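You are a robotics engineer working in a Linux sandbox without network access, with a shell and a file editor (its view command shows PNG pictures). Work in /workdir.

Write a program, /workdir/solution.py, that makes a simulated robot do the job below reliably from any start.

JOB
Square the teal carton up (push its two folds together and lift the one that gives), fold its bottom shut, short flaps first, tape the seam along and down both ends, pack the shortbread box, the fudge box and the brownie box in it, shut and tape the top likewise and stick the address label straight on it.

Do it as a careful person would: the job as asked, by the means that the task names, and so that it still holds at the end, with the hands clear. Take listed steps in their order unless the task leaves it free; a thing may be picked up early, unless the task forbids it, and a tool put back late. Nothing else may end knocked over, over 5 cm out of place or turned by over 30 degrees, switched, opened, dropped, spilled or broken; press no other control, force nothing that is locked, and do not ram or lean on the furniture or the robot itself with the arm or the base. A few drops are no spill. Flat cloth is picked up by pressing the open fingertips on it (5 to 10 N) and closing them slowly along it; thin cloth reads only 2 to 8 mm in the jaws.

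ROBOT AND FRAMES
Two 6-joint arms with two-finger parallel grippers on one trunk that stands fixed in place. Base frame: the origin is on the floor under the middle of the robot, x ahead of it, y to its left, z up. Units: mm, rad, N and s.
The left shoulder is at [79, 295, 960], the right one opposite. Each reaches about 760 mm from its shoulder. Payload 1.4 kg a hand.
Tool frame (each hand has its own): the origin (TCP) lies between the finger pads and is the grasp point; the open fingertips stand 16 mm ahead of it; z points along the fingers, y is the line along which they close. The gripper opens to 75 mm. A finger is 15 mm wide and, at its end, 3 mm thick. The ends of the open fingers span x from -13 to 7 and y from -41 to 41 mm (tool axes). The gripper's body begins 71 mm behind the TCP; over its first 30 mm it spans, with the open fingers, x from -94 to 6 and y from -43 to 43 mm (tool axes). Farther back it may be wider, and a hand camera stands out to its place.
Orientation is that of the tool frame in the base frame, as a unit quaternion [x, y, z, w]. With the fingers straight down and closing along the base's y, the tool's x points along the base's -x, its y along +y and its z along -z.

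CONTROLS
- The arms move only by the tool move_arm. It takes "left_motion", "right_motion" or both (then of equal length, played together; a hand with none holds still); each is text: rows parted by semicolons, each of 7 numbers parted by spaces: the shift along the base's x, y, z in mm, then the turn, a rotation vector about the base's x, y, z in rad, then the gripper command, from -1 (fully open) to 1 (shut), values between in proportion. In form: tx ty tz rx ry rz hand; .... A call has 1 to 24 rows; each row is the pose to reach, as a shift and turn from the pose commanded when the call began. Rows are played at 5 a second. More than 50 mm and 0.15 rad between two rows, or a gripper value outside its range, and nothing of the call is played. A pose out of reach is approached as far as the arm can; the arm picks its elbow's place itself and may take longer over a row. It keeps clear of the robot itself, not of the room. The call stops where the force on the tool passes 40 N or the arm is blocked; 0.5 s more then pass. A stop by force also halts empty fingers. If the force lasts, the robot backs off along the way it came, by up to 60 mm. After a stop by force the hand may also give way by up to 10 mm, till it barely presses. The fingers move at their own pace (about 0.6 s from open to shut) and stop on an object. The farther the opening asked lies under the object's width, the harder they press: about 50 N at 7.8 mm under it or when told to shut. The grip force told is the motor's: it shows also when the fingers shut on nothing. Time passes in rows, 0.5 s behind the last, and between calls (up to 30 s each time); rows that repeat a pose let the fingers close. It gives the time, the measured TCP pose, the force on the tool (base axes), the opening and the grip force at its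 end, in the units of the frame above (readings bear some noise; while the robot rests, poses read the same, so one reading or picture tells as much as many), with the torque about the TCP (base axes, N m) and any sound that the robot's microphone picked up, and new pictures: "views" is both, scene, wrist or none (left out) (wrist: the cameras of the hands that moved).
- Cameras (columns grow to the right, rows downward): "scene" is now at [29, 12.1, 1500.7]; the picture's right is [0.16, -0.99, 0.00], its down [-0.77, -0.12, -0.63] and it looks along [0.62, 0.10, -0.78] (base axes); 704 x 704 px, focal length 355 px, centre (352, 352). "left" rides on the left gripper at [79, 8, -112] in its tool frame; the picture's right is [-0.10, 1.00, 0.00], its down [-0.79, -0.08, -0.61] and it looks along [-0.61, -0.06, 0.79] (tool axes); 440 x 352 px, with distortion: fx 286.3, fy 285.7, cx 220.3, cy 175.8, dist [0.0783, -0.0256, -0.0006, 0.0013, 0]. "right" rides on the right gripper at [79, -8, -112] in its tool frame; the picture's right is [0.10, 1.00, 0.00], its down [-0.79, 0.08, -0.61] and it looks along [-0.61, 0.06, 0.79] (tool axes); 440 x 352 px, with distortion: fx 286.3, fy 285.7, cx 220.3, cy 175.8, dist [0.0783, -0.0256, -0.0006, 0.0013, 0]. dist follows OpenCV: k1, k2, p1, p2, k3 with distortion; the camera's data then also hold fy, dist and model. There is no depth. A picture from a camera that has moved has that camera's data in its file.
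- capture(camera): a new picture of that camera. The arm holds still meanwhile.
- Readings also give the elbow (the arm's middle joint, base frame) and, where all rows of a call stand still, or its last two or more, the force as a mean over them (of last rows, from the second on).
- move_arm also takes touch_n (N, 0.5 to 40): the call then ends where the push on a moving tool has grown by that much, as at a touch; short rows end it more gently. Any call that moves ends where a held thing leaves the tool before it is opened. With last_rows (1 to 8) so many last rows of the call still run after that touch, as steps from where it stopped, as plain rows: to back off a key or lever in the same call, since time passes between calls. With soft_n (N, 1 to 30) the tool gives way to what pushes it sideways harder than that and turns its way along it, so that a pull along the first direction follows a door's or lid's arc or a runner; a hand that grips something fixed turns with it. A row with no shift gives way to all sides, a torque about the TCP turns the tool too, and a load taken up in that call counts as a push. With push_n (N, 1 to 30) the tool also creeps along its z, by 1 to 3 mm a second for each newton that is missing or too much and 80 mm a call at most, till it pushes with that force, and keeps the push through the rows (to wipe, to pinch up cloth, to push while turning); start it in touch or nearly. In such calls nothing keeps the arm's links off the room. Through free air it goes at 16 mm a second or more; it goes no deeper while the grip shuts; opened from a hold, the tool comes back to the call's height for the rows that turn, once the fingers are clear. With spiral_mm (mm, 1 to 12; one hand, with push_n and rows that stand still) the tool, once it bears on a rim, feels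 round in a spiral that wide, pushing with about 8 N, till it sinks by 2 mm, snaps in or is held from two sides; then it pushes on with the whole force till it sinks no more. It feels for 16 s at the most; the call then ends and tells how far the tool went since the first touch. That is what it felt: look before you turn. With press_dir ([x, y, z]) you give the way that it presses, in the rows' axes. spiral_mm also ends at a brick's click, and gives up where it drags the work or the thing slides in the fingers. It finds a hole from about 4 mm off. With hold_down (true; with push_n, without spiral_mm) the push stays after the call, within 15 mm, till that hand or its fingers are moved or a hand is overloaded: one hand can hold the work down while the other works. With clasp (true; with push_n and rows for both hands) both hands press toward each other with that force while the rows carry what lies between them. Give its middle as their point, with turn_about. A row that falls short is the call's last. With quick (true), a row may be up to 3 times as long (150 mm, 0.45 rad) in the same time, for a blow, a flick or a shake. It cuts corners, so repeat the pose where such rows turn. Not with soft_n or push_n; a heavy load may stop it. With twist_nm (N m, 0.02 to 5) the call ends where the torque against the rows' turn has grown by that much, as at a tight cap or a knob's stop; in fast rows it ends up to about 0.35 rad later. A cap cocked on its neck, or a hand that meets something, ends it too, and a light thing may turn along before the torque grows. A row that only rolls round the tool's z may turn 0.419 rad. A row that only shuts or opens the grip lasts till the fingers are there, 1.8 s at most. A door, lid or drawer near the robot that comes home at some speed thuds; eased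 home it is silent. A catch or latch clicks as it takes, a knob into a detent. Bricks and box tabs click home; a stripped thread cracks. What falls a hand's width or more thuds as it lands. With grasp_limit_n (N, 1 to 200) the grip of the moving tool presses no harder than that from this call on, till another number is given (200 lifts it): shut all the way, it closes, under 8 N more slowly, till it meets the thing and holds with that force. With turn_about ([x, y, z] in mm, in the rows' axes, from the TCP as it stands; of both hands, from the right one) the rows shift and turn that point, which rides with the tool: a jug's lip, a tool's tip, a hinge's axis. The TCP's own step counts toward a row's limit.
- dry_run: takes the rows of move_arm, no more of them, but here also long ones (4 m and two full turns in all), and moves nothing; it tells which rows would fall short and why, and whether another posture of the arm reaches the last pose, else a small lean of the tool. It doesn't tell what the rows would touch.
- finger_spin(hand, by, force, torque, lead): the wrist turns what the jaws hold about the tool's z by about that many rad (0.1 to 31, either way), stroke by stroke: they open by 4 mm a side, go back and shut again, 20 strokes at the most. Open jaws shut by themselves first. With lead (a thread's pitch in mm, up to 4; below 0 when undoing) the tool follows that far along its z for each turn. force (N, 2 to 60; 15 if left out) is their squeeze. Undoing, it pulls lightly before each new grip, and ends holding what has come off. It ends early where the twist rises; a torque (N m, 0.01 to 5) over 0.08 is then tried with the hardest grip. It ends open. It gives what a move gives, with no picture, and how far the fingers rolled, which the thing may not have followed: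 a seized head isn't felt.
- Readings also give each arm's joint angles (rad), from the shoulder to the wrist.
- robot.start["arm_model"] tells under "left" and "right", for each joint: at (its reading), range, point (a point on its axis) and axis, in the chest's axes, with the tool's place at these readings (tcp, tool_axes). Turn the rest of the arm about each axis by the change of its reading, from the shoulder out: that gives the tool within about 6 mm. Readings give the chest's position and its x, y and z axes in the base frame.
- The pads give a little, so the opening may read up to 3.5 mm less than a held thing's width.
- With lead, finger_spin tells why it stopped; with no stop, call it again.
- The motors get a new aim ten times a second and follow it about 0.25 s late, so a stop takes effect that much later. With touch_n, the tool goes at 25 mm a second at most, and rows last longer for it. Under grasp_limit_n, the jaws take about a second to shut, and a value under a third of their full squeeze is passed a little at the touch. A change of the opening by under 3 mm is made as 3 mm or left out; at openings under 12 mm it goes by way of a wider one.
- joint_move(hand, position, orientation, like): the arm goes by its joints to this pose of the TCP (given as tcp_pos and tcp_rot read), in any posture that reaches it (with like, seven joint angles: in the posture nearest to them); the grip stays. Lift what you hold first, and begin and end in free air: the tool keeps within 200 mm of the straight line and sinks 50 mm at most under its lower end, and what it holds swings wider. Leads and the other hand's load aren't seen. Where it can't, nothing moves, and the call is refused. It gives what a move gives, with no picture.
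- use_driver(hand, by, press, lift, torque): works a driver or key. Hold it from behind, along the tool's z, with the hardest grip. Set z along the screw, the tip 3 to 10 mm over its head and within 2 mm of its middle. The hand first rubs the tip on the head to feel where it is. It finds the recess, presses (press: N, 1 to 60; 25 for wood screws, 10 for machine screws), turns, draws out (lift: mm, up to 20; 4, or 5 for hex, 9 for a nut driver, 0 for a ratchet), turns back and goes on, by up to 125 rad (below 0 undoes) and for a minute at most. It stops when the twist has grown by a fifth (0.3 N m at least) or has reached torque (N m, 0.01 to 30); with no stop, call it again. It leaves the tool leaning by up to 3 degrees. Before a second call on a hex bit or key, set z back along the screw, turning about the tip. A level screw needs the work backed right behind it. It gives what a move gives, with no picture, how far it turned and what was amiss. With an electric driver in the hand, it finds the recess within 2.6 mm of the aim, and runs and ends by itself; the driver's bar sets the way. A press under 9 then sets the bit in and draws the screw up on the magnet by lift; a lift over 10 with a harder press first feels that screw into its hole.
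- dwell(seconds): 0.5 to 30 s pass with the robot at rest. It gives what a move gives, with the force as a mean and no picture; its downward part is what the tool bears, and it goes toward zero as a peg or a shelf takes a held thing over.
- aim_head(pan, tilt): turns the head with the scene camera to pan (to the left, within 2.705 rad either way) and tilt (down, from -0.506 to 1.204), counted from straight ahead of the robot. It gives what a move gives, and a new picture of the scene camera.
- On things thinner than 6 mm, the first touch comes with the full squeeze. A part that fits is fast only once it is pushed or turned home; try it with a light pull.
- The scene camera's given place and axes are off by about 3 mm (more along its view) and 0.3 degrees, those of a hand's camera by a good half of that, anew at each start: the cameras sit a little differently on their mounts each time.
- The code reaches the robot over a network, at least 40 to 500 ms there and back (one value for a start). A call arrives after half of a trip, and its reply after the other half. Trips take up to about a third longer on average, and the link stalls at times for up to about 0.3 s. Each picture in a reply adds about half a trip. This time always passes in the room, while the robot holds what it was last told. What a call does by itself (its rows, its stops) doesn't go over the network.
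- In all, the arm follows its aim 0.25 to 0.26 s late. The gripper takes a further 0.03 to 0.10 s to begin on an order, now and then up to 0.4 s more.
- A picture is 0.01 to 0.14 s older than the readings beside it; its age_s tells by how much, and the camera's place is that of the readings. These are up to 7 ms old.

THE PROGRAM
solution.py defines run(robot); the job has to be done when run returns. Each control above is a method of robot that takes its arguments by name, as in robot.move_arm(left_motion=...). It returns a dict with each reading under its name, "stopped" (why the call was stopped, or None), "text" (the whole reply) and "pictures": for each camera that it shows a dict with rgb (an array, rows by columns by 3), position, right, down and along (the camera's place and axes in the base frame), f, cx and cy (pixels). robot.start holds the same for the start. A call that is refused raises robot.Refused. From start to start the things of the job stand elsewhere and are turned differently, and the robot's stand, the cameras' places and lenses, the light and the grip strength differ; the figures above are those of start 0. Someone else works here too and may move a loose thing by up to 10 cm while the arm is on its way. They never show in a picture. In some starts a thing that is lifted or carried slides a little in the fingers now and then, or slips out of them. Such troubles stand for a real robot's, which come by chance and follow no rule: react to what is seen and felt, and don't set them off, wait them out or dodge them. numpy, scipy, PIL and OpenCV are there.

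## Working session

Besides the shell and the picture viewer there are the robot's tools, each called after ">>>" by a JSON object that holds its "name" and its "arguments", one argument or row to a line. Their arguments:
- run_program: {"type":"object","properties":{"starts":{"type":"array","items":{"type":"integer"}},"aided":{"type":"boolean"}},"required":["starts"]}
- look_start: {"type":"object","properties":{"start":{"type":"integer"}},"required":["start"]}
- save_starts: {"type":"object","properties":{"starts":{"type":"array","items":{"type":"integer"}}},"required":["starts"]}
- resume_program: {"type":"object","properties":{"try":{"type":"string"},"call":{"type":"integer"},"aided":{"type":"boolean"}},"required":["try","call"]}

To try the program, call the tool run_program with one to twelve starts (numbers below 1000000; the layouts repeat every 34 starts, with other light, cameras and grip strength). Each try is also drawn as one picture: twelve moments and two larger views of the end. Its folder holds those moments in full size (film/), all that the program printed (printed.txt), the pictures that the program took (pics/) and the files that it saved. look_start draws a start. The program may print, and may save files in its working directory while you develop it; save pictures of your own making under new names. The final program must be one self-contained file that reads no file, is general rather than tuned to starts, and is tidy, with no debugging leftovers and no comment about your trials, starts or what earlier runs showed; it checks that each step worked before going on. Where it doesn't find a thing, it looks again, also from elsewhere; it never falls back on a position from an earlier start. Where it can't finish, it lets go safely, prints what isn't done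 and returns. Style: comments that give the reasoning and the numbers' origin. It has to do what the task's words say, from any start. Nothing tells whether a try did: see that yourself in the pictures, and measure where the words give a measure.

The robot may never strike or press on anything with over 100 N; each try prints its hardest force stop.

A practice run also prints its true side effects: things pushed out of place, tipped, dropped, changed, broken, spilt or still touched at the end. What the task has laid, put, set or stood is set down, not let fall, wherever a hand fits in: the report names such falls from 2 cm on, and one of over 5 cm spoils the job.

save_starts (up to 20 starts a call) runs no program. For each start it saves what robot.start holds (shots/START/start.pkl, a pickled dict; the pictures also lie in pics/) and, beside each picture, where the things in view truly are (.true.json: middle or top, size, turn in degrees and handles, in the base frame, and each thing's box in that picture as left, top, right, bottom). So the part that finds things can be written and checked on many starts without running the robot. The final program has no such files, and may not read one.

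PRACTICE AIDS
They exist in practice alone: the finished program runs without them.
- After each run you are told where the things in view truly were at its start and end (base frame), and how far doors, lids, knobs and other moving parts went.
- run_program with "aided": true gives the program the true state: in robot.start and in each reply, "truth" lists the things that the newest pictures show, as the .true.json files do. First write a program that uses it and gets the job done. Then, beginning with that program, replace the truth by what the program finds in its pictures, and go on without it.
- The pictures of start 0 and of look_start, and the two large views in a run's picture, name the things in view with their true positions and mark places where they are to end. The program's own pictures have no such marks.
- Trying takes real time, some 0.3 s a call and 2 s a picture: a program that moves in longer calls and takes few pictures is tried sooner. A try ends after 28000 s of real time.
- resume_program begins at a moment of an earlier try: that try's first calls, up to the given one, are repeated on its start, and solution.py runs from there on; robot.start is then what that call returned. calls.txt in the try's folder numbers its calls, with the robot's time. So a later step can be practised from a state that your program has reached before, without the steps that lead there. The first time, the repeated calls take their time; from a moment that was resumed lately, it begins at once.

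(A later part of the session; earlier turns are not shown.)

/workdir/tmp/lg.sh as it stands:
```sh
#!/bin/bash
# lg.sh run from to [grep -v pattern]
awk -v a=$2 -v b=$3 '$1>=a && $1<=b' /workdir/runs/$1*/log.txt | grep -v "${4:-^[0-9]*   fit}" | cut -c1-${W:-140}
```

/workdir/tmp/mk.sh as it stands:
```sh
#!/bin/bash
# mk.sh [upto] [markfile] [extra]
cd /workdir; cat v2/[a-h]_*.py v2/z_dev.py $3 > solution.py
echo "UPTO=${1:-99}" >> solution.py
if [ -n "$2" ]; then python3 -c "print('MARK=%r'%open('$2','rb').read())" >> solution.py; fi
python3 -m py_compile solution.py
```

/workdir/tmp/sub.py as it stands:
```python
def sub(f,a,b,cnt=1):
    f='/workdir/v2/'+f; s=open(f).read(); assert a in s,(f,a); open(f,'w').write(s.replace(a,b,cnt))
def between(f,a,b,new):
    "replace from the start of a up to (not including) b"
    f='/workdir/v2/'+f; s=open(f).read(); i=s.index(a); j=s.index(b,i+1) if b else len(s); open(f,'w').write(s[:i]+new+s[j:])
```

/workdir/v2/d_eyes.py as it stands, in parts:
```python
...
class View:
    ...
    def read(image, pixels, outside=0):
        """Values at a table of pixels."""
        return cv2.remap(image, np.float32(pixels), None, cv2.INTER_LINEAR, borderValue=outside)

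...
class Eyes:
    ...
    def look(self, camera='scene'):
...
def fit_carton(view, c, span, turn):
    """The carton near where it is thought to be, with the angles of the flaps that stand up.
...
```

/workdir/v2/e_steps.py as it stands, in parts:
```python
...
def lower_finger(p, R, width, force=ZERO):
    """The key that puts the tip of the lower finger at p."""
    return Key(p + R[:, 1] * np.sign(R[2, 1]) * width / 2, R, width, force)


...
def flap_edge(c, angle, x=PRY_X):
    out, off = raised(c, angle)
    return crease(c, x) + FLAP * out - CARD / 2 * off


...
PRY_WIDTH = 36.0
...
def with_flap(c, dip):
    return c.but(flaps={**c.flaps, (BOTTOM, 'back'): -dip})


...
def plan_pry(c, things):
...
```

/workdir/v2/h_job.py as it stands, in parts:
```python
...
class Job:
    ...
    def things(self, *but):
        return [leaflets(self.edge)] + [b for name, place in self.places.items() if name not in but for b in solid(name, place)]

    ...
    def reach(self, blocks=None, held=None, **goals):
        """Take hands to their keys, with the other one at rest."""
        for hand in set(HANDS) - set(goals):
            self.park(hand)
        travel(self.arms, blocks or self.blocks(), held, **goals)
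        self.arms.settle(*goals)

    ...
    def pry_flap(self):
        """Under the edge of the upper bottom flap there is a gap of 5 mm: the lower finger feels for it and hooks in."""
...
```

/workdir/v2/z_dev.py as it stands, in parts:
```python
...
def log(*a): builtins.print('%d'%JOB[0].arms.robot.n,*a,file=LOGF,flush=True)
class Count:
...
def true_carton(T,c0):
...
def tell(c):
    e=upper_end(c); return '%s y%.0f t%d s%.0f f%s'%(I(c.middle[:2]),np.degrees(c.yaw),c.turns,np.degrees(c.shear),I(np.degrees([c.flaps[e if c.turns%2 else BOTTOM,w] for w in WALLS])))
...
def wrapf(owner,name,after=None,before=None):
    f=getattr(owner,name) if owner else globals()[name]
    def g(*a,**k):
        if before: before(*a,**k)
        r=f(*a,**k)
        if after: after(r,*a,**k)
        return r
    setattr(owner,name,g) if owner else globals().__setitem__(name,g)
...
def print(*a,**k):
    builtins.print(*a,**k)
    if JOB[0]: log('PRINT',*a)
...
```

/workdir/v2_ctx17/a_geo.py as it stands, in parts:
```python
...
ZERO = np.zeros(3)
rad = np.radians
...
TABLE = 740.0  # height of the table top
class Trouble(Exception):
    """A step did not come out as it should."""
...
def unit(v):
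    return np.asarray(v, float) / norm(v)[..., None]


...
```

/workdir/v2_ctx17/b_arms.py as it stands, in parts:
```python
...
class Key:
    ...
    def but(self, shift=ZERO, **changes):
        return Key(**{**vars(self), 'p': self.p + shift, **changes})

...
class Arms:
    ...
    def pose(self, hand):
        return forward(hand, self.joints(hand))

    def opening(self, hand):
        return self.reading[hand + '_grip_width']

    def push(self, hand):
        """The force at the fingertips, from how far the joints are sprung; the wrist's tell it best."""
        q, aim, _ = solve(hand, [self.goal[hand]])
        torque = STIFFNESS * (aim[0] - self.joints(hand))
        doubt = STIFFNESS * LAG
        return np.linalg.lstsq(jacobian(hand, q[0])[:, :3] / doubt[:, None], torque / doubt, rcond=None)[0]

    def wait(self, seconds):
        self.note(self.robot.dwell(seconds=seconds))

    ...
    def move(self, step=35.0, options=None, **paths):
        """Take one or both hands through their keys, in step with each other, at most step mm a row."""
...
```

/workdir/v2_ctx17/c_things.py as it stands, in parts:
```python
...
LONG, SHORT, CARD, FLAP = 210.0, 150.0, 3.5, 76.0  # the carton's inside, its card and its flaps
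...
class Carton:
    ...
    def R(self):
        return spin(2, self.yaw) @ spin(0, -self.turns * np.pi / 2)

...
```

```bash
cd /workdir; for r in runs/106_* runs/094_*; do echo "== $r"; grep -h 'PRINT\|=====' $r/log.txt | awk '/=====/{s=$3; next} {sub("PRINT ",""); sub("trying again: ",""); print "  ["s"] " substr($0,1,110)}' | grep -v ' 1:[0-9]'; done
```

```text
== runs/106_start107
  [1] 97 the fudge box has moved
  [5] 357 the flap is not in the jaws
  [5] 378 stopped in row 3 (right hand): the held thing left the tool; the commanded pose is now the measured one
  [5] 388 TROUBLE Trouble('the carton does not look as it should') [('turn_over', 2549), ('look', 2547), ('see_tumbl
== runs/106_start36
  [1] 114 the brownie box is not in the jaws
  [1] 122 the brownie box has moved
  [5] 345 the carton slipped from between the hands
== runs/106_start50
  [5] 302 TROUBLE Trouble('the carton does not look as it should') [('turn_over', 2550), ('look', 2547), ('see_tumbl
== runs/106_start57
  [2] 172 stopped in row 4 (right hand): the held thing left the tool; the commanded pose is now the measured one
  [2] 201 the flap is not in the jaws
  [2] 235 left hand out of reach, approached as far as the arm can: row 1 (row 1: the arm is stretched; short by 26.
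  [2] 251 left hand out of reach, approached as far as the arm can: row 2 (row 2: joint 4 at its end (1 is at the sh
  [2] 263 TROUBLE Short('left hand out of reach, approached as far as the arm can: row 6 (row 6: joint 4 at its end 
== runs/106_start67
  [1] 92 the brownie box is not in the jaws
  [1] 106 the brownie box is not in the jaws
  [5] 314 the carton slipped from between the hands
  [5] 334 the carton slipped from between the hands
  [5] 355 the carton slipped from between the hands
  [6] 470 the brownie box did not go down in the carton
== runs/106_start69
  [1] 121 the brownie box is not in the jaws
  [1] 131 the brownie box is not in the jaws
  [2] 169 the flap is not in the jaws
  [6] 488 stopped in row 4 (right hand): the held thing left the tool; the commanded pose is now the measured one
== runs/106_start71
  [1] 128 the brownie box is not in the jaws
  [2] 198 the carton does not look as it should
  [2] 207 left hand out of reach, approached as far as the arm can: row 8 (row 8: the arm would meet the robot's bod
  [2] 220 left hand out of reach, approached as far as the arm can: row 8 (row 8: the arm would meet the robot's bod
  [2] 233 left hand out of reach, approached as far as the arm can: row 8 (row 8: the arm would meet the robot's bod
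  [2] 246 TROUBLE Short("left hand out of reach, approached as far as the arm can: row 8 (row 8: the arm would meet 
== runs/106_start77
  [1] 87 stopped in row 7 (right hand): the held thing left the tool; the commanded pose is now the measured one
  [3] 231 stopped in row 10 (left hand): the arm was blocked; the commanded pose is now the measured one
  [3] 240 the flap is not in the jaws
  [3] 247 the flap is not in the jaws
  [3] 254 TROUBLE Trouble('the flap is not in the jaws') [('fold', 2337), ('bend_long', 2343), ('bend', 2287), ('gri
== runs/106_start80
  [1] 122 a pose is out of the right arm's reach
  [1] 128 a pose is out of the right arm's reach
  [1] 135 stopped in row 23 (right hand): the force on the tool passed its limit at 52 N (the readings are from afte
  [5] 436 the flap is not in the jaws
  [6] 530 the brownie box did not go down in the carton
== runs/106_start94
  [1] 126 the brownie box is not in the jaws
  [5] 374 the flap is not in the jaws
  [5] 391 the flap is not in the jaws
== runs/094_start13
  [4] 255 a pose is out of the left arm's reach
  [4] 276 a pose is out of the left arm's reach
  [4] 304 a pose is out of the left arm's reach
  [4] 315 TROUBLE Trouble('the tape gun has moved') [('tape', 2413), ('strip', 2408), ('take_gun', 2305), ('pivot_gu
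== runs/094_start34
  [4] 262 a pose is out of the right arm's reach
  [4] 325 a pose is out of the right arm's reach
  [4] 392 a pose is out of the right arm's reach
  [4] 493 TROUBLE Trouble("a pose is out of the right arm's reach") [('tape', 2413), ('strip', 2410), ('run_tape', 2
== runs/094_start35
  [1] 113 stopped in row 5 (right hand): the held thing left the tool; the commanded pose is now the measured one
  [1] 128 a pose is out of the right arm's reach
  [2] 156 the flap is not in the jaws
  [5] 354 right hand out of reach, approached as far as the arm can: row 24 (row 24: the arm would meet the robot's 
  [5] 355 TROUBLE Short("right hand out of reach, approached as far as the arm can: row 1 (row 1: the arm would meet
== runs/094_start37
  [4] 274 left hand out of reach, approached as far as the arm can: row 1 (row 1: the arm would meet the other arm; 
  [4] 275 TROUBLE Short('left hand out of reach, approached as far as the arm can: row 1 (row 1: the arm would meet 
== runs/094_start43
  [6] 396 the brownie box has moved
  [8] 516 the long flaps are not shut
  [8] 553 the long flaps are not shut
  [8] 590 the long flaps are not shut
== runs/094_start46
  [1] 121 stopped in row 4 (right hand): the held thing left the tool; the commanded pose is now the measured one
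  [1] 124 TROUBLE Short("right hand out of reach, approached as far as the arm can: row 1 (row 1: the arm can't take
== runs/094_start54
  [1] 76 the brownie box is not in the jaws
== runs/094_start58
  [6] 327 the fudge box is not in the jaws
  [6] 337 the fudge box is not in the jaws
== runs/094_start60
== runs/094_start73
  [4] 318 a pose is out of the right arm's reach
  [4] 373 a pose is out of the right arm's reach
  [4] 427 a pose is out of the right arm's reach
  [4] 493 TROUBLE Trouble("a pose is out of the right arm's reach") [('tape', 2413), ('strip', 2410), ('run_tape', 2
```

```bash
cd /workdir; W=150 tmp/lg.sh 106_start57 150 232 | grep -v 'carton [19][094]' ; grep -n '' runs/106_start57/calls.txt | sed -n 157,175p | cut -c1-220
```

```text
150   hold brownie box 51.3
152 again right brownie box 528,100,82 true 527,105,758,-97,0
155   carton 30 0.99 455,-221 y-79 t0 s2 f0,0,0,0 true 459,-217 y-80 t0 s2 f0,0,0,0
155 ===== 2 square the carton up 400.7
155 SWING
155 PRY_FLAP
155    plan_pry 33,32,33,18,22,73,21,21,19,10
158   carton 12 0.91 455,-223 y-80 t0 s2 f0,0,0,0 true 459,-217 y-80 t0 s2 f0,0,0,0
171   hold flap 5.7
172    ! stopped in row 4 (right hand): the held thing left the tool; the commanded pose is now the measured one
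172 PRINT trying again: stopped in row 4 (right hand): the held thing left the tool; the commanded pose is now the measured one
172 LET_GO
183   carton 12 0.83 491,-216 y-69 t0 s2 f0,0,0,0 true 493,-207 y-69 t0 s2 f0,0,-8,0
183   carton 12 0.81 495,-216 y-70 t0 s0 f0,0,-33,0 true 493,-207 y-69 t0 s2 f0,0,-8,0
183   carton 12 0.74 490,-217 y-69 t0 s2 f0,0,-34,0 true 493,-207 y-69 t0 s2 f0,0,-8,0
186   carton 30 0.93 491,-212 y-67 t0 s2 f0,0,0,0 true 494,-206 y-67 t0 s2 f0,0,0,0
186 tumbled 491,-212 y-67 t0 s2 f0,0,0,0
186 SWING
186 PRY_FLAP
186    plan_pry 33,29,38,20,35,65,24,18,29,19
189   carton 12 0.93 488,-214 y-69 t0 s2 f0,0,0,0 true 493,-207 y-69 t0 s2 f0,0,-8,0
201   hold flap 0.0
201 PRINT trying again: the flap is not in the jaws
201 LET_GO
202    ! left hand out of reach, approached as far as the arm can: row 6 (row 6: the arm is stretched; short by 13.0 mm and 0.035 rad)
211   carton 12 0.94 537,-190 y-61 t0 s2 f0,0,0,0 true 539,-180 y-60 t0 s2 f0,0,-10,0
211   carton 12 0.80 541,-188 y-62 t0 s0 f0,0,-33,0 true 539,-180 y-60 t0 s2 f0,0,-10,0
211   carton 12 0.94 537,-190 y-61 t0 s2 f0,0,-34,0 true 539,-180 y-60 t0 s2 f0,0,-10,0
214   carton 30 0.91 537,-186 y-59 t0 s2 f0,0,0,0 true 540,-179 y-59 t0 s2 f0,0,0,0
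214 tumbled 537,-186 y-59 t0 s2 f0,0,0,0
214 SWING
214 PRY_FLAP
214    plan_pry 32,30,28,47,73,83,48,23,37,38
217   carton 12 0.91 536,-187 y-60 t0 s2 f0,0,0,0 true 539,-180 y-60 t0 s2 f0,0,-10,0
230   hold flap 3.0
157:157 411.0 s move_arm
158:158 411.2 s capture
159:159 413.2 s move_arm
160:160 415.4 s move_arm
161:161 417.5 s move_arm
162:162 419.2 s move_arm
163:163 420.5 s move_arm
164:164 421.6 s move_arm
165:165 422.9 s move_arm
166:166 424.1 s move_arm
167:167 425.1 s move_arm
168:168 426.2 s move_arm
169:169 430.9 s dwell
170:170 433.1 s move_arm
171:171 437.4 s move_arm
172:172 439.5 s move_arm
173:173 441.8 s move_arm
174:174 443.5 s move_arm
175:175 445.0 s move_arm
```

```bash
cd /workdir; grep -n "views\[:1\] \* 3" v2/d_eyes.py | cut -c1-120; for s in 36 50 57 67 69 71 77 80 94 107; do echo -n "$s: "; grep -h 'PRY_FLAP\|hold flap\|plan_swing' runs/106_start$s/log.txt | head -4 | cut -c1-70 | tr '\n' '|'; grep -h -A3 'PRY_FLAP' runs/106_start$s/log.txt | grep 'carton 12' | head -1 | cut -c1-100; done
```

```text
324:        x, shares = refine(views + views[:1] * 3, stage, first, doubt, (40, 30, 20, 12, 8, 6, 5), 1.5, first + np.r_
36: 162 PRY_FLAP|180   hold flap 2.6|187    plan_swing ('-71,75,28,50,-10', '79,44,38,28,101,65,70,59,49,75|191   hold flap 2.6|165   carton 12 1.00 479,-142 y-90 t0 s2 f0,0,0,0 true 479,-134 y-89 t0 s2 f0,0,0,0
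50: 115 PRY_FLAP|131   hold flap 2.7|138    plan_swing ('-64,63,28,50,-19', '72,-6,38,27,90,51,75,51,35,84,|143   hold flap 2.7|118   carton 12 1.00 475,-231 y-90 t0 s2 f0,0,0,0 true 487,-228 y-90 t0 s2 f0,0,0,0
57: 155 PRY_FLAP|171   hold flap 5.7|186 PRY_FLAP|201   hold flap 0.0|158   carton 12 0.91 455,-223 y-80 t0 s2 f0,0,0,0 true 459,-217 y-80 t0 s2 f0,0,0,0
67: 136 PRY_FLAP|157   hold flap 2.7|164    plan_swing ('-68,78,29,50,-15', '80,46,40,28,103,57,69,56,42,79|169   hold flap 2.7|139   carton 12 1.00 458,-141 y-87 t0 s2 f0,0,0,0 true 460,-134 y-87 t0 s2 f0,0,0,0
69: 156 PRY_FLAP|169   hold flap 0.2|182 PRY_FLAP|198   hold flap 2.7|159   carton 12 1.00 475,-210 y-82 t0 s2 f0,0,0,0 true 481,-207 y-82 t0 s2 f0,0,0,0
71: 152 PRY_FLAP|172   hold flap 2.7|179    plan_swing ('-45,85,28,50,28', '33,1,38,-14,99,22,19,59,76,88,7|184   hold flap 3.4|155   carton 12 1.00 456,-242 y-90 t0 s2 f0,0,0,0 true 463,-244 y-90 t0 s2 f0,0,0,0
77: 126 PRY_FLAP|145   hold flap 2.9|152    plan_swing ('-69,80,30,50,-17', '59,19,41,26,101,50,71,54,38,82|157   hold flap 2.9|129   carton 12 0.85 465,-203 y-90 t0 s2 f0,0,0,0 true 469,-197 y-90 t0 s2 f0,0,0,0
80: 176 PRY_FLAP|196   hold flap 2.4|203    plan_swing ('-87,72,55,50,-9', '7,-7,52,-1,98,42,72,60,50,78,21|208   hold flap 2.4|179   carton 12 0.70 475,-238 y-91 t0 s2 f0,0,0,0 true 487,-235 y-90 t0 s2 f0,0,0,0
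94: 159 PRY_FLAP|180   hold flap 2.8|187    plan_swing ('-91,84,28,50,-7', '55,55,38,30,107,60,69,61,53,74,|191   hold flap 2.8|162   carton 12 0.81 459,-138 y-93 t0 s2 f0,0,0,0 true 464,-134 y-93 t0 s2 f0,0,0,0
107: 168 PRY_FLAP|183   hold flap 3.1|190    plan_swing ('-64,81,30,50,-19', '73,43,41,29,101,31,77,51,35,89|195   hold flap 2.7|171   carton 12 0.82 471,-211 y-73 t0 s2 f0,0,0,0 true 484,-201 y-72 t0 s2 f0,0,0,0
```

```bash
cd /workdir; cat > tmp/x4.py <<'E'

def moved4(r,arms,*a,**k):
    if VERB4[0] and 'right' in k:
        JOB[0].eyes.look(); c=true_carton(TRUTH,JOB[0].c); g=arms.goal['right']; p,R=arms.pose('right')
        tip=p-R[:,1]*np.sign(R[2,1])*arms.opening('right')/2
        log('     tip-edge(bel)',((tip-flap_edge(JOB[0].c,0))@JOB[0].c.R).round(1),'cmdF',(g.force@c.R).round(1),'push',(arms.push('right')@c.R).round(1),'w',arms.opening('right'),'true',tell(c))
VERB4=[0]
wrapf(Arms,'move',moved4)
wrapf(Job,'pry_flap',lambda *a:VERB4.__setitem__(0,0),lambda *a:VERB4.__setitem__(0,1))
def prelude(job):
    try: job.pry_flap()
    except Trouble as t: print('T',t)
E
tmp/mk.sh 0 runs/106_start57/mark_2.pkl tmp/x4.py; echo ok
```

```text
ok
```

>>> {"name": "resume_program", "arguments": {
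  "try": "106_start57",
  "call": 155,
  "aided": true
}}

```text
start 57: the program ran to its end; ended at 449 s after 30 calls; force stops 0; side effects: oc carton left is still touched; picture: runs/111_start57/film.png
truly, at the start (base frame, mm): shortbread box middle [411.0, -19.0, 759.0], turned -103.0 degrees; teal carton inside top [477.0, -219.0, 818.0], turned -97.0 degrees; fudge box middle [563.0, 2.0, 756.0], turned 142.0 degrees; brownie box middle [699.0, -109.0, 758.0], turned -78.0 degrees; address label middle [661.0, 76.0, 815.0], turned -83.0 degrees; teal carton front bottom flap middle [433.0, -214.0, 742.0], turned to 0.0 degrees (shut 90.0, open 0.0); teal carton back bottom flap middle [416.0, -363.0, 751.0], turned to 0.0 degrees (shut 90.0, open 0.0); teal carton left bottom flap middle [441.0, -184.0, 748.0], turned to 0.0 degrees (shut 90.0, open 0.0); teal carton back wall middle [504.0, -373.0, 751.0], turned to 178.0 degrees (shut 90.0, open 0.0); swirl lollipop middle [498.0, 318.0, 779.0], turned -90.0 degrees; teal carton left wall middle [525.0, -194.0, 748.0], turned to 2.0 degrees (shut 90.0, open 0.0); peppermint stick middle [451.0, 258.0, 772.0], turned 0.0 degrees; swirl lollipop middle [498.0, 258.0, 779.0], turned -90.0 degrees; teal carton left top flap middle [610.0, -204.0, 748.0], turned to 0.0 degrees (shut 90.0, open 0.0); teal carton front top flap middle [610.0, -234.0, 742.0], turned to 0.0 degrees (shut 90.0, open 0.0); teal carton back top flap middle [592.0, -383.0, 751.0], turned to 0.0 degrees (shut 90.0, open 0.0)
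truly, at the end (base frame, mm): teal carton middle [463.0, -140.0, 742.0], turned -70.0 degrees; shortbread box middle [410.0, 100.0, 759.0], turned -59.0 degrees; teal carton inside top [421.0, -155.0, 818.0], turned -70.0 degrees; fudge box middle [397.0, -537.0, 756.0], turned 79.0 degrees; brownie box middle [527.0, 105.0, 758.0], turned -97.0 degrees; address label middle [661.0, 76.0, 815.0], turned -83.0 degrees; teal carton left wall middle [453.0, -111.0, 748.0], turned to 2.0 degrees (shut 90.0, open 0.0); teal carton left top flap middle [533.0, -82.0, 748.0], turned to -0.3 degrees (shut 90.0, open 0.0); teal carton front bottom flap middle [380.0, -170.0, 742.0], turned to 0.0 degrees (shut 90.0, open 0.0); teal carton front top flap middle [547.0, -110.0, 742.0], turned to 0.6 degrees (shut 90.0, open 0.0); teal carton left bottom flap middle [373.0, -140.0, 748.0], turned to 0.2 degrees (shut 90.0, open 0.0); teal carton back bottom flap middle [430.0, -311.0, 754.0], turned to -3.9 degrees (shut 90.0, open 0.0); teal carton right bottom flap middle [444.0, -338.0, 744.0], turned to -0.0 degrees (shut 90.0, open 0.0); teal carton back wall middle [514.0, -281.0, 751.0], turned to 178.0 degrees (shut 90.0, open 0.0); teal carton back top flap middle [598.0, -251.0, 751.0], turned to -0.1 degrees (shut 90.0, open 0.0); label feeder middle [699.0, 81.0, 777.0], turned -83.0 degrees
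truly, parts that move: teal carton front bottom flap turns from 90 (shut) to 0 (open) degrees: 0 at the start, 0 to 9.3 on the way, 0 at the end; teal carton back bottom flap turns from 90 (shut) to 0 (open) degrees: 0 at the start, -15.6 to 0.6 on the way, -3.9 at the end; teal carton left bottom flap turns from 90 (shut) to 0 (open) degrees: 0 at the start, -8.5 to 0.2 on the way, 0.2 at the end; teal carton back wall turns from 90 (shut) to 0 (open) degrees: 178 at the start, 178 to 178 on the way, 178 at the end; teal carton left wall turns from 90 (shut) to 0 (open) degrees: 2 at the start, 2 to 2 on the way, 2 at the end; teal carton left top flap turns from 90 (shut) to 0 (open) degrees: 0 at the start, -0.3 to 0 on the way, -0.3 at the end; teal carton front top flap turns from 90 (shut) to 0 (open) degrees: 0 at the start, 0 to 0.7 on the way, 0.6 at the end; teal carton back top flap turns from 90 (shut) to 0 (open) degrees: 0 at the start, -0.1 to 0 on the way, -0.1 at the end
T the flap is not in the jaws
```

```bash
cd /workdir; cut -c1-190 runs/111_start57/log.txt | grep -v '  fit'
```

```text
155 PRY_FLAP
155    plan_pry 33,32,33,18,22,73,21,21,19,10
158      tip-edge(bel) [ 0.1  6.5 55.1] cmdF [0. 0. 0.] push [ 0.2  0.6 -0.1] w 36.5 true 459,-217 y-80 t0 s2 f0,0,0,0
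159   carton 12 0.91 455,-223 y-80 t0 s2 f0,0,0,0 true 459,-217 y-80 t0 s2 f0,0,0,0
161      tip-edge(bel) [-0.  10.9 15.5] cmdF [0. 0. 0.] push [ 0.6  2.  -2.6] w 36.5 true 459,-217 y-80 t0 s2 f0,0,0,0
163      tip-edge(bel) [ 0.4 12.6  3.3] cmdF [ 0.   0.  -1.5] push [ 0.7  2.5 -5. ] w 36.1 true 459,-217 y-80 t0 s2 f0,0,1,0
165      tip-edge(bel) [ -0.9 -12.7  -7.5] cmdF [0. 0. 0.] push [ 0.7  1.2 -2.4] w 36.5 true 459,-217 y-80 t0 s2 f0,0,0,0
167      tip-edge(bel) [ 1.3  0.6 -8.8] cmdF [0. 0. 0.] push [-0.1  0.5  0.5] w 36.5 true 459,-217 y-80 t0 s2 f0,0,0,0
169      tip-edge(bel) [ 0.6  2.  -7.1] cmdF [-0.   2.5  1. ] push [-0.2  2.   1.9] w 36.5 true 460,-217 y-80 t0 s2 f2,-1,0,0
171      tip-edge(bel) [ 2.3  2.5 -5.1] cmdF [-0.   1.6  3.2] push [-1.2 -0.6  7. ] w 36.9 true 460,-217 y-80 t0 s2 f3,-2,0,0
173      tip-edge(bel) [ 5.7  7.2 -0.2] cmdF [0.  3.1 6.3] push [-1.7  0.3  9.7] w 36.9 true 463,-217 y-79 t0 s2 f5,-5,-1,0
175      tip-edge(bel) [11.  13.6  7.1] cmdF [0.2 3.6 7.2] push [-1.8  1.3  9.2] w 36.9 true 470,-218 y-77 t0 s2 f9,-8,-5,0
177      tip-edge(bel) [16.6 28.9 21.5] cmdF [0.4 3.6 7.2] push [-2.   1.1  8.1] w 36.9 true 483,-213 y-73 t0 s2 f0,0,-16,0
179      tip-edge(bel) [14.6 87.9 77.5] cmdF [0.6 3.5 7.2] push [-0.4  0.5  1.7] w 36.5 true 489,-210 y-70 t0 s2 f0,0,-4,0
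182      tip-edge(bel) [ 0.6 20.8 -1.5] cmdF [0. 0. 0.] push [-1.6 -2.6  3.8] w 36.5 true 489,-210 y-70 t0 s2 f0,0,-4,0
184      tip-edge(bel) [ 1.5 43.7 38.8] cmdF [0. 0. 0.] push [-1.6 -3.3  3.8] w 0.0 true 489,-210 y-70 t0 s2 f0,0,-4,0
184   hold flap 0.0
184 PRINT T the flap is not in the jaws
184 PRINT
```

```bash
cd /workdir; python3 - <<'E'
exec(open('tmp/sub.py').read())
between('e_steps.py','XXXX','XXXX','') if 0 else None
E
cat tmp/sub.py; tmp/mk.sh 0 runs/106_start69/mark_2.pkl tmp/x4.py; echo ok
```

```text
def sub(f,a,b,cnt=1):
    f='/workdir/v2/'+f; s=open(f).read(); assert a in s,(f,a); open(f,'w').write(s.replace(a,b,cnt))
def between(f,a,b,new):
    "replace from the start of a up to (not including) b"
    f='/workdir/v2/'+f; s=open(f).read(); i=s.index(a); j=s.index(b,i+1) if b else len(s); open(f,'w').write(s[:i]+new+s[j:])
ok
```

>>> {"name": "resume_program", "arguments": {
  "try": "106_start69",
  "call": 156,
  "aided": true
}}

```text
start 69: the program ran to its end; ended at 444 s after 24 calls; force stops 0; side effects: oc carton left is still touched; picture: runs/112_start69/film.png
truly, at the start (base frame, mm): shortbread box middle [458.0, 19.0, 759.0], turned 18.0 degrees; teal carton inside top [341.0, -153.0, 818.0], turned -85.0 degrees; fudge box middle [426.0, 113.0, 756.0], turned -13.0 degrees; brownie box middle [663.0, -52.0, 758.0], turned 94.0 degrees; address label middle [589.0, 118.0, 815.0], turned -94.0 degrees; swirl lollipop middle [448.0, 368.0, 779.0], turned -90.0 degrees; teal carton left bottom flap middle [299.0, -126.0, 748.0], turned to 0.0 degrees (shut 90.0, open 0.0); teal carton front bottom flap middle [297.0, -156.0, 742.0], turned to 0.0 degrees (shut 90.0, open 0.0); peppermint stick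 middle [401.0, 308.0, 772.0], turned 0.0 degrees; swirl lollipop middle [448.0, 308.0, 779.0], turned -90.0 degrees; teal carton left wall middle [383.0, -119.0, 748.0], turned to 2.0 degrees (shut 90.0, open 0.0); teal carton back bottom flap middle [310.0, -306.0, 751.0], turned to 0.0 degrees (shut 90.0, open 0.0); teal carton back wall middle [398.0, -298.0, 751.0], turned to 178.0 degrees (shut 90.0, open 0.0); teal carton left top flap middle [468.0, -112.0, 748.0], turned to 0.0 degrees (shut 90.0, open 0.0); teal carton front top flap middle [474.0, -141.0, 742.0], turned to 0.0 degrees (shut 90.0, open 0.0); gingerbread roof middle [555.0, 374.0, 792.0], turned 0.0 degrees
truly, at the end (base frame, mm): shortbread box middle [335.0, 79.0, 759.0], turned -79.0 degrees; teal carton inside top [431.0, -141.0, 818.0], turned -81.0 degrees; fudge box middle [426.0, 113.0, 756.0], turned -13.0 degrees; brownie box middle [331.0, 196.0, 758.0], turned 25.0 degrees; address label middle [589.0, 118.0, 815.0], turned -94.0 degrees; teal carton left wall middle [470.0, -104.0, 748.0], turned to 2.0 degrees (shut 90.0, open 0.0); teal carton front bottom flap middle [388.0, -148.0, 742.0], turned to 0.0 degrees (shut 90.0, open 0.0); teal carton left top flap middle [554.0, -90.0, 748.0], turned to 0.0 degrees (shut 90.0, open 0.0); teal carton left bottom flap middle [387.0, -118.0, 748.0], turned to 0.0 degrees (shut 90.0, open 0.0); teal carton back bottom flap middle [413.0, -296.0, 751.0], turned to 0.5 degrees (shut 90.0, open 0.0); teal carton front top flap middle [563.0, -119.0, 742.0], turned to 0.0 degrees (shut 90.0, open 0.0); teal carton back wall middle [500.0, -281.0, 751.0], turned to 178.0 degrees (shut 90.0, open 0.0); teal carton back top flap middle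 [588.0, -267.0, 751.0], turned to 0.0 degrees (shut 90.0, open 0.0); label feeder middle [627.0, 116.0, 777.0], turned -94.0 degrees; carton leaflet middle [820.0, -231.0, 873.0], turned -89.0 degrees; biscuit holder middle [510.0, 308.0, 755.0], turned -90.0 degrees
truly, parts that move: teal carton left bottom flap turns from 90 (shut) to 0 (open) degrees: 0 at the start, 0 to 0 on the way, 0 at the end; teal carton front bottom flap turns from 90 (shut) to 0 (open) degrees: 0 at the start, 0 to 0 on the way, 0 at the end; teal carton left wall turns from 90 (shut) to 0 (open) degrees: 2 at the start, 2 to 2 on the way, 2 at the end; teal carton back bottom flap turns from 90 (shut) to 0 (open) degrees: 0 at the start, 0 to 0.6 on the way, 0.5 at the end; teal carton back wall turns from 90 (shut) to 0 (open) degrees: 178 at the start, 178 to 178 on the way, 178 at the end; teal carton left top flap turns from 90 (shut) to 0 (open) degrees: 0 at the start, 0 to 0 on the way, 0 at the end; teal carton front top flap turns from 90 (shut) to 0 (open) degrees: 0 at the start, 0 to 0 on the way, 0 at the end; teal carton back top flap turns from 90 (shut) to 0 (open) degrees: 0 at the start, 0 to 0 on the way, 0 at the end
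T the flap is not in the jaws
```

```bash
cd /workdir; cut -c1-190 runs/112_start69/log.txt | grep -v '  fit'; tmp/mk.sh 0 runs/106_start36/mark_2.pkl tmp/x4.py
```

```text
156 PRY_FLAP
156    plan_pry 34,35,36,22,28,74,21,16,22,18
159      tip-edge(bel) [-1.2 12.7 58.9] cmdF [0. 0. 0.] push [ 0.2  0.6 -0.3] w 35.9 true 481,-207 y-82 t0 s2 f0,0,0,0
160   carton 12 1.00 475,-209 y-82 t0 s2 f0,0,0,0 true 481,-207 y-82 t0 s2 f0,0,0,0
162      tip-edge(bel) [-0.3 12.2 14.8] cmdF [0. 0. 0.] push [ 0.5  0.9 -2.1] w 35.9 true 481,-207 y-82 t0 s2 f0,0,0,0
164      tip-edge(bel) [ 0.3 11.4  3.6] cmdF [ 0.   0.  -1.5] push [ 1.2  4.3 -7. ] w 35.7 true 481,-207 y-82 t0 s2 f0,0,1,0
166      tip-edge(bel) [ -0.8 -13.3  -6.4] cmdF [0. 0. 0.] push [ 0.7  1.9 -2.2] w 35.9 true 481,-207 y-82 t0 s2 f0,0,0,0
168      tip-edge(bel) [  1.6 -12.2  -7.5] cmdF [0. 0. 0.] push [  5.5  18.7 -20.5] w 35.9 true 481,-207 y-82 t0 s2 f0,0,0,0
170      tip-edge(bel) [-2.3 -1.7  1.4] cmdF [-0.   2.5  1. ] push [ 0.7  2.6 -2.1] w 35.9 true 481,-207 y-82 t0 s2 f0,0,0,0
172      tip-edge(bel) [-9.4 19.8 19.5] cmdF [-0.   1.1  2.2] push [0.3 0.1 0.2] w 35.9 true 481,-207 y-82 t0 s2 f0,0,0,0
174      tip-edge(bel) [-16.8  41.3  40.2] cmdF [-0.   1.1  2.2] push [ 0.9  1.6 -2. ] w 35.9 true 481,-207 y-82 t0 s2 f0,0,0,0
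177      tip-edge(bel) [ 2.6 33.9  4.5] cmdF [0. 0. 0.] push [ 0.6  5.  -6. ] w 35.9 true 488,-207 y-81 t0 s2 f0,0,0,0
179      tip-edge(bel) [ 1.3 52.9 33.5] cmdF [0. 0. 0.] push [-0.4 -1.5  1. ] w 0.2 true 488,-207 y-81 t0 s2 f0,0,0,0
179   hold flap 0.2
179 PRINT T the flap is not in the jaws
179 PRINT
```

>>> {"name": "resume_program", "arguments": {
  "try": "106_start36",
  "call": 162,
  "aided": true
}}

```text
start 36: the program ran to its end; ended at 448 s after 12 calls; force stops 1, the hardest at 40 N; side effects: none; picture: runs/113_start36/film.png
truly, at the start (base frame, mm): teal carton middle [438.0, -74.0, 742.0], turned -92.0 degrees; shortbread box middle [376.0, 121.0, 759.0], turned -147.0 degrees; teal carton inside top [393.0, -72.0, 818.0], turned -92.0 degrees; fudge box middle [376.0, 223.0, 756.0], turned 2.0 degrees; brownie box middle [611.0, -57.0, 758.0], turned -75.0 degrees; teal carton left bottom flap middle [354.0, -40.0, 748.0], turned to 0.0 degrees (shut 90.0, open 0.0); teal carton front bottom flap middle [349.0, -70.0, 742.0], turned to 0.0 degrees (shut 90.0, open 0.0); teal carton left wall middle [439.0, -43.0, 748.0], turned to 2.0 degrees (shut 90.0, open 0.0); teal carton right bottom flap middle [346.0, -250.0, 744.0], turned to -0.0 degrees (shut 90.0, open 0.0); teal carton back bottom flap middle [344.0, -220.0, 751.0], turned to 0.0 degrees (shut 90.0, open 0.0); red tape gun middle [509.0, -413.0, 769.0], turned -10.0 degrees; label feeder middle [554.0, 234.0, 777.0], turned -89.0 degrees; teal carton right wall middle [431.0, -254.0, 744.0], turned to 2.0 degrees (shut 90.0, open 0.0); swirl lollipop middle [398.0, 408.0, 779.0], turned -90.0 degrees; peppermint stick middle [351.0, 408.0,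 772.0], turned 0.0 degrees; teal carton left top flap middle [524.0, -47.0, 748.0], turned to 0.0 degrees (shut 90.0, open 0.0)
truly, at the end (base frame, mm): teal carton middle [480.0, -61.0, 742.0], turned -90.0 degrees; shortbread box middle [264.0, 56.0, 759.0], turned 101.0 degrees; teal carton inside top [436.0, -61.0, 818.0], turned -90.0 degrees; fudge box middle [376.0, 223.0, 756.0], turned 2.0 degrees; brownie box middle [292.0, -409.0, 758.0], turned 103.0 degrees; teal carton left wall middle [480.0, -31.0, 748.0], turned to 2.0 degrees (shut 90.0, open 0.0); teal carton left bottom flap middle [395.0, -31.0, 748.0], turned to 0.0 degrees (shut 90.0, open 0.0); teal carton front bottom flap middle [391.0, -61.0, 742.0], turned to 0.0 degrees (shut 90.0, open 0.0); teal carton left top flap middle [565.0, -30.0, 748.0], turned to 0.1 degrees (shut 90.0, open 0.0); teal carton front top flap middle [569.0, -60.0, 742.0], turned to 0.0 degrees (shut 90.0, open 0.0); teal carton back bottom flap middle [392.0, -211.0, 751.0], turned to 0.0 degrees (shut 90.0, open 0.0); teal carton right bottom flap middle [396.0, -241.0, 744.0], turned to -0.0 degrees (shut 90.0, open 0.0); teal carton back wall middle [481.0, -211.0, 751.0], turned to 178.0 degrees (shut 90.0, open 0.0); teal carton back top flap middle [570.0, -210.0, 751.0], turned to 0.2 degrees (shut 90.0, open 0.0); label feeder middle [554.0, 234.0, 777.0], turned -89.0 degrees; carton leaflet middle [772.0, -93.0, 873.0], turned -90.0 degrees
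truly, parts that move: teal carton left bottom flap turns from 90 (shut) to 0 (open) degrees: 0 at the start, 0 to 0 on the way, 0 at the end; teal carton front bottom flap turns from 90 (shut) to 0 (open) degrees: 0 at the start, 0 to 0 on the way, 0 at the end; teal carton left wall turns from 90 (shut) to 0 (open) degrees: 2 at the start, 2 to 2 on the way, 2 at the end; teal carton right bottom flap turns from 90 (shut) to 0 (open) degrees: -0 at the start, -0 to -0 on the way, -0 at the end; teal carton back bottom flap turns from 90 (shut) to 0 (open) degrees: 0 at the start, 0 to 0 on the way, 0 at the end; teal carton right wall turns from 90 (shut) to 0 (open) degrees: 2 at the start, 2 to 2 on the way, 2 at the end; teal carton left top flap turns from 90 (shut) to 0 (open) degrees: 0 at the start, 0 to 0.1 on the way, 0.1 at the end; teal carton back wall turns from 90 (shut) to 0 (open) degrees: 178 at the start, 178 to 178 on the way, 178 at the end
T stopped in row 5 (right hand): the force on the tool passed its limit at 40 N (the readings are from after the stop); the commanded pose is now the measured one
```

```bash
cd /workdir; cut -c1-190 runs/113_start36/log.txt | grep -v '  fit'
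```

```text
162 PRY_FLAP
162    plan_pry 73,69,32,48,33,87,24,25,18,28
165      tip-edge(bel) [ 1.7  9.6 60.1] cmdF [0. 0. 0.] push [0.1 0.1 0.4] w 35.6 true 479,-134 y-89 t0 s2 f0,0,0,0
166   carton 12 0.97 479,-142 y-89 t0 s2 f0,0,0,0 true 479,-134 y-89 t0 s2 f0,0,0,0
168      tip-edge(bel) [ 1.9  9.7 15.2] cmdF [0. 0. 0.] push [-0.   0.9 -0.4] w 35.6 true 479,-134 y-89 t0 s2 f0,0,0,0
170      tip-edge(bel) [ 4.8  6.8 -4.2] cmdF [ 0.   0.  -1.5] push [-0.2  0.8 -1.4] w 35.6 true 480,-134 y-89 t0 s2 f0,0,0,0
172      tip-edge(bel) [  1.5 -10.6  -6.5] cmdF [0. 0. 0.] push [-0.1  5.3 -5.8] w 35.4 true 480,-134 y-89 t0 s2 f0,0,0,0
173    ! stopped in row 5 (right hand): the force on the tool passed its limit at 40 N (the readings are from after the stop); the commanded pose is now the measured one
173 PRINT T stopped in row 5 (right hand): the force on the tool passed its limit at 40 N (the readings are from after the stop); the commanded pose is now the measured one
173 PRINT
```

```bash
cd /workdir; export OMP_NUM_THREADS=1; python3 - <<'E'
exec(open('tmp/sub.py').read())
between('h_job.py','''        arms, c = self.arms, with_flap(self.c, 0)
        keys, lift, _ = plan_pry''','''        arms.wait(4)
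        shift =''','''        arms, c = self.arms, with_flap(self.c, 0)
        self.reach(**{hand: k[0] for hand, k in plan_pry(c, self.things())[0].items()})
        seen, share = fit_carton(self.eyes.look('right'), self.c, 15, 0.05)
        if share < 0.5:
            raise Trouble('the carton has moved')
        c = with_flap(seen, 0)
        keys = plan_pry(c, self.things())[0]
        R, ahead, edge = keys['right'][0].R, c.R[:, 1], flap_edge(c, 0)

        def low(p, force=ZERO, width=PRY_WIDTH):
            return lower_finger(p, R, width, force)

        def tip():
            return arms.pose('right')[0] - low(ZERO).p
        hold, aim = keys['left'][1], (edge - 32 * ahead) * (1, 1, 0) + TABLE * Z
        arms.move(20, left=hold.but(10 * Z, force=ZERO), right=low(aim + 15 * Z))
        arms.move(6, left=hold, right=[low(aim + 2 * Z), low(aim - 4 * Z, -Z)])
        # The table gives the height. Rubbing on it the finger would jam, so it creeps up to the gap in the air, steered by the readings.
        level = tip()[2] + 4
        aim[2] = level + 2
        for _ in range(6):
            aim = aim + 4 * ahead
            arms.move(right=[low(aim)] * 2)
            aim[2] += np.clip(0.8 * (level - tip()[2]), -2, 3)
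        arms.move(4, right=low(aim + 17 * ahead))
        hooked = tip()
        up = level - TABLE - 6
        arms.move(5, right=[low(hooked, 2 * ahead), low(hooked + 3 * Z, 2.5 * ahead + Z)])
        # The pad clings to the edge. Wedging it deeper would shove the carton, so it lifts till the flap takes a set.
        way = unit(Z + 0.5 * ahead)
        for _ in range(12):
            angle = np.arcsin(np.clip(((tip() - hooked)[2] - 5) / FLAP, 0, 1))
            if angle > rad(31):
                break
            arms.move(right=[low(tip() + 4 * way, np.clip(arms.push('right') @ way + 1, 2.5, 8) * way)] * 2)
        if arms.push('right') @ way < 2:
            raise Trouble('the finger slipped off the flap')
''')
E
tmp/mk.sh 0 runs/106_start36/mark_2.pkl tmp/x4.py
```

```text
(no output)
```

>>> {"name": "resume_program", "arguments": {
  "try": "106_start36",
  "call": 162,
  "aided": true
}}

```text
start 36: the program ran to its end; ended at 506 s after 52 calls; force stops 0; side effects: none; picture: runs/114_start36/film.png
truly, at the start (base frame, mm): teal carton middle [438.0, -74.0, 742.0], turned -92.0 degrees; shortbread box middle [376.0, 121.0, 759.0], turned -147.0 degrees; teal carton inside top [393.0, -72.0, 818.0], turned -92.0 degrees; fudge box middle [376.0, 223.0, 756.0], turned 2.0 degrees; brownie box middle [611.0, -57.0, 758.0], turned -75.0 degrees; teal carton left bottom flap middle [354.0, -40.0, 748.0], turned to 0.0 degrees (shut 90.0, open 0.0); teal carton front bottom flap middle [349.0, -70.0, 742.0], turned to 0.0 degrees (shut 90.0, open 0.0); teal carton left wall middle [439.0, -43.0, 748.0], turned to 2.0 degrees (shut 90.0, open 0.0); teal carton right bottom flap middle [346.0, -250.0, 744.0], turned to -0.0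 degrees (shut 90.0, open 0.0); teal carton back bottom flap middle [344.0, -220.0, 751.0], turned to 0.0 degrees (shut 90.0, open 0.0); red tape gun middle [509.0, -413.0, 769.0], turned -10.0 degrees; label feeder middle [554.0, 234.0, 777.0], turned -89.0 degrees; teal carton right wall middle [431.0, -254.0, 744.0], turned to 2.0 degrees (shut 90.0, open 0.0); swirl lollipop middle [398.0, 408.0, 779.0], turned -90.0 degrees; peppermint stick middle [351.0, 408.0, 772.0], turned 0.0 degrees; teal carton left top flap middle [524.0, -47.0, 748.0], turned to 0.0 degrees (shut 90.0, open 0.0)
truly, at the end (base frame, mm): red tape gun middle [454.0, -426.0, 769.0], turned 60.0 degrees; grooved board middle [480.0, 680.0, 748.0], turned -90.0 degrees
truly, parts that move: teal carton left bottom flap turns from 90 (shut) to 0 (open) degrees: 0 at the start, 0 to 0 on the way, 0 at the end; teal carton front bottom flap turns from 90 (shut) to 0 (open) degrees: 0 at the start, 0 to 0 on the way, 0 at the end; teal carton left wall turns from 90 (shut) to 0 (open) degrees: 2 at the start, 2 to 2 on the way, 2 at the end; teal carton right bottom flap turns from 90 (shut) to 0 (open) degrees: -0 at the start, -0 to -0 on the way, -0 at the end; teal carton back bottom flap turns from 90 (shut) to 0 (open) degrees: 0 at the start, -59.6 to 0 on the way, -32.6 at the end; teal carton right wall turns from 90 (shut) to 0 (open) degrees: 2 at the start, 2 to 2 on the way, 2 at the end; teal carton left top flap turns from 90 (shut) to 0 (open) degrees: 0 at the start, 0 to 0.1 on the way, 0.1 at the end; teal carton back wall turns from 90 (shut) to 0 (open) degrees: 178 at the start, 178 to 178 on the way, 178 at the end
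```

```bash
cd /workdir; cut -c1-170 runs/114_start36/log.txt | grep -v '  fit'
```

```text
162 PRY_FLAP
162    plan_pry 73,69,32,48,33,87,24,25,18,28
165      tip-edge(bel) [ 2.4  8.  58. ] cmdF [0. 0. 0.] push [ 0.3  1.1 -0.7] w 35.6 true 479,-134 y-89 t0 s2 f0,0,0,0
166   carton 15 1.00 486,-143 y-90 t0 s2 f0,0,0,0 true 479,-134 y-89 t0 s2 f0,0,0,0
166    plan_pry 58,68,32,49,34,87,24,24,17,29
168      tip-edge(bel) [  2.8 -26.5   6.5] cmdF [0. 0. 0.] push [-0.5 -0.6  1.1] w 35.6 true 479,-134 y-89 t0 s2 f0,0,0,0
170      tip-edge(bel) [  1.9 -24.8  -6.6] cmdF [ 0.  0. -1.] push [-0.2  4.  -4.7] w 35.1 true 479,-134 y-89 t0 s2 f0,0,0,0
172      tip-edge(bel) [  2.2 -18.7   0.9] cmdF [0. 0. 0.] push [-1.  -2.6  2. ] w 35.6 true 480,-134 y-89 t0 s2 f0,0,0,0
174      tip-edge(bel) [  1.6 -14.5  -1.9] cmdF [0. 0. 0.] push [-0.5 -3.1  1.8] w 35.6 true 480,-134 y-89 t0 s2 f0,0,0,0
176      tip-edge(bel) [  2.1 -10.   -3.5] cmdF [0. 0. 0.] push [-0.7 -4.6  3. ] w 35.6 true 480,-134 y-89 t0 s2 f0,0,0,0
178      tip-edge(bel) [ 0.1 -5.7 -2.1] cmdF [0. 0. 0.] push [-0.4 -3.1  1.8] w 35.6 true 480,-134 y-89 t0 s2 f0,0,0,0
180      tip-edge(bel) [ 1.9 -2.4 -2. ] cmdF [0. 0. 0.] push [-0.6 -3.3  2.1] w 35.6 true 480,-134 y-89 t0 s2 f0,0,0,0
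182      tip-edge(bel) [ 1.7  0.1 -3.5] cmdF [0. 0. 0.] push [-0.2 -1.3  0.4] w 35.6 true 480,-134 y-89 t0 s2 f0,0,0,0
184      tip-edge(bel) [ 2.  11.3 -4.4] cmdF [0. 0. 0.] push [ 0.8  4.2 -3.6] w 35.4 true 480,-134 y-89 t0 s2 f0,0,0,0
186      tip-edge(bel) [ 1.6 13.6  2.3] cmdF [0.  2.5 1. ] push [-0.2  2.9  0.3] w 35.6 true 480,-134 y-89 t0 s2 f0,0,-3,0
188      tip-edge(bel) [ 2.3 13.7  5.2] cmdF [0.  1.1 2.2] push [-0.3  1.4  3.2] w 35.9 true 480,-134 y-89 t0 s2 f0,0,-6,0
190      tip-edge(bel) [ 2.2 16.   9.5] cmdF [0. 2. 4.] push [-0.2  1.8  4.5] w 35.9 true 482,-134 y-89 t0 s2 f0,0,-9,0
192      tip-edge(bel) [ 3.  18.2 13.2] cmdF [0.1 2.6 5.2] push [-0.3  3.1  5. ] w 35.9 true 483,-134 y-89 t0 s2 f0,0,-11,0
194      tip-edge(bel) [ 4.  21.7 18.7] cmdF [0.1 3.1 6.1] push [-0.4  3.3  5.8] w 35.9 true 485,-134 y-88 t0 s2 f0,0,-16,0
196      tip-edge(bel) [ 5.3 29.4 30.6] cmdF [0.2 3.4 6.9] push [-0.8  2.3  6.7] w 35.9 true 489,-134 y-87 t0 s2 f0,0,-25,0
198      tip-edge(bel) [ 5.6 42.6 47.8] cmdF [0.2 3.6 7.2] push [-1.1  1.9  6.1] w 35.9 true 491,-133 y-87 t0 s2 f0,0,-41,0
201      tip-edge(bel) [ 2.4 37.2  0.7] cmdF [0. 0. 0.] push [-0.5 -0.7  0.4] w 35.6 true 491,-133 y-87 t0 s2 f0,0,-21,0
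203      tip-edge(bel) [ 1.9 57.7 32.8] cmdF [0. 0. 0.] push [-0.7 -2.9  0.6] w 2.6 true 490,-133 y-87 t0 s2 f0,0,-41,0
203   hold flap 2.6
205      tip-edge(bel) [ 2.  69.2 41.8] cmdF [0. 0. 0.] push [-0.2 -2.3  0.3] w 2.6 true 490,-134 y-87 t0 s2 f0,0,-60,0
208      tip-edge(bel) [ 1.6 20.8 38.5] cmdF [0. 0. 0.] push [-0.4 -1.6  1.6] w 43.7 true 490,-134 y-87 t0 s2 f0,0,-33,0
212      tip-edge(bel) [ 444.7 -174.6  278.1] cmdF [0. 0. 0.] push [ 0.2  0.4 -1.3] w 0.0 true 486,-133 y-89 t0 s2 f0,0,0,0
213   carton 30 0.98 490,-139 y-87 t0 s2 f0,0,-32,0 true 490,-133 y-87 t0 s2 f0,0,-32,0
213   carton 30 0.92 491,-140 y-86 t0 s2 f0,0,-20,0 true 490,-133 y-86 t0 s2 f0,0,-20,0
213 PRINT
```

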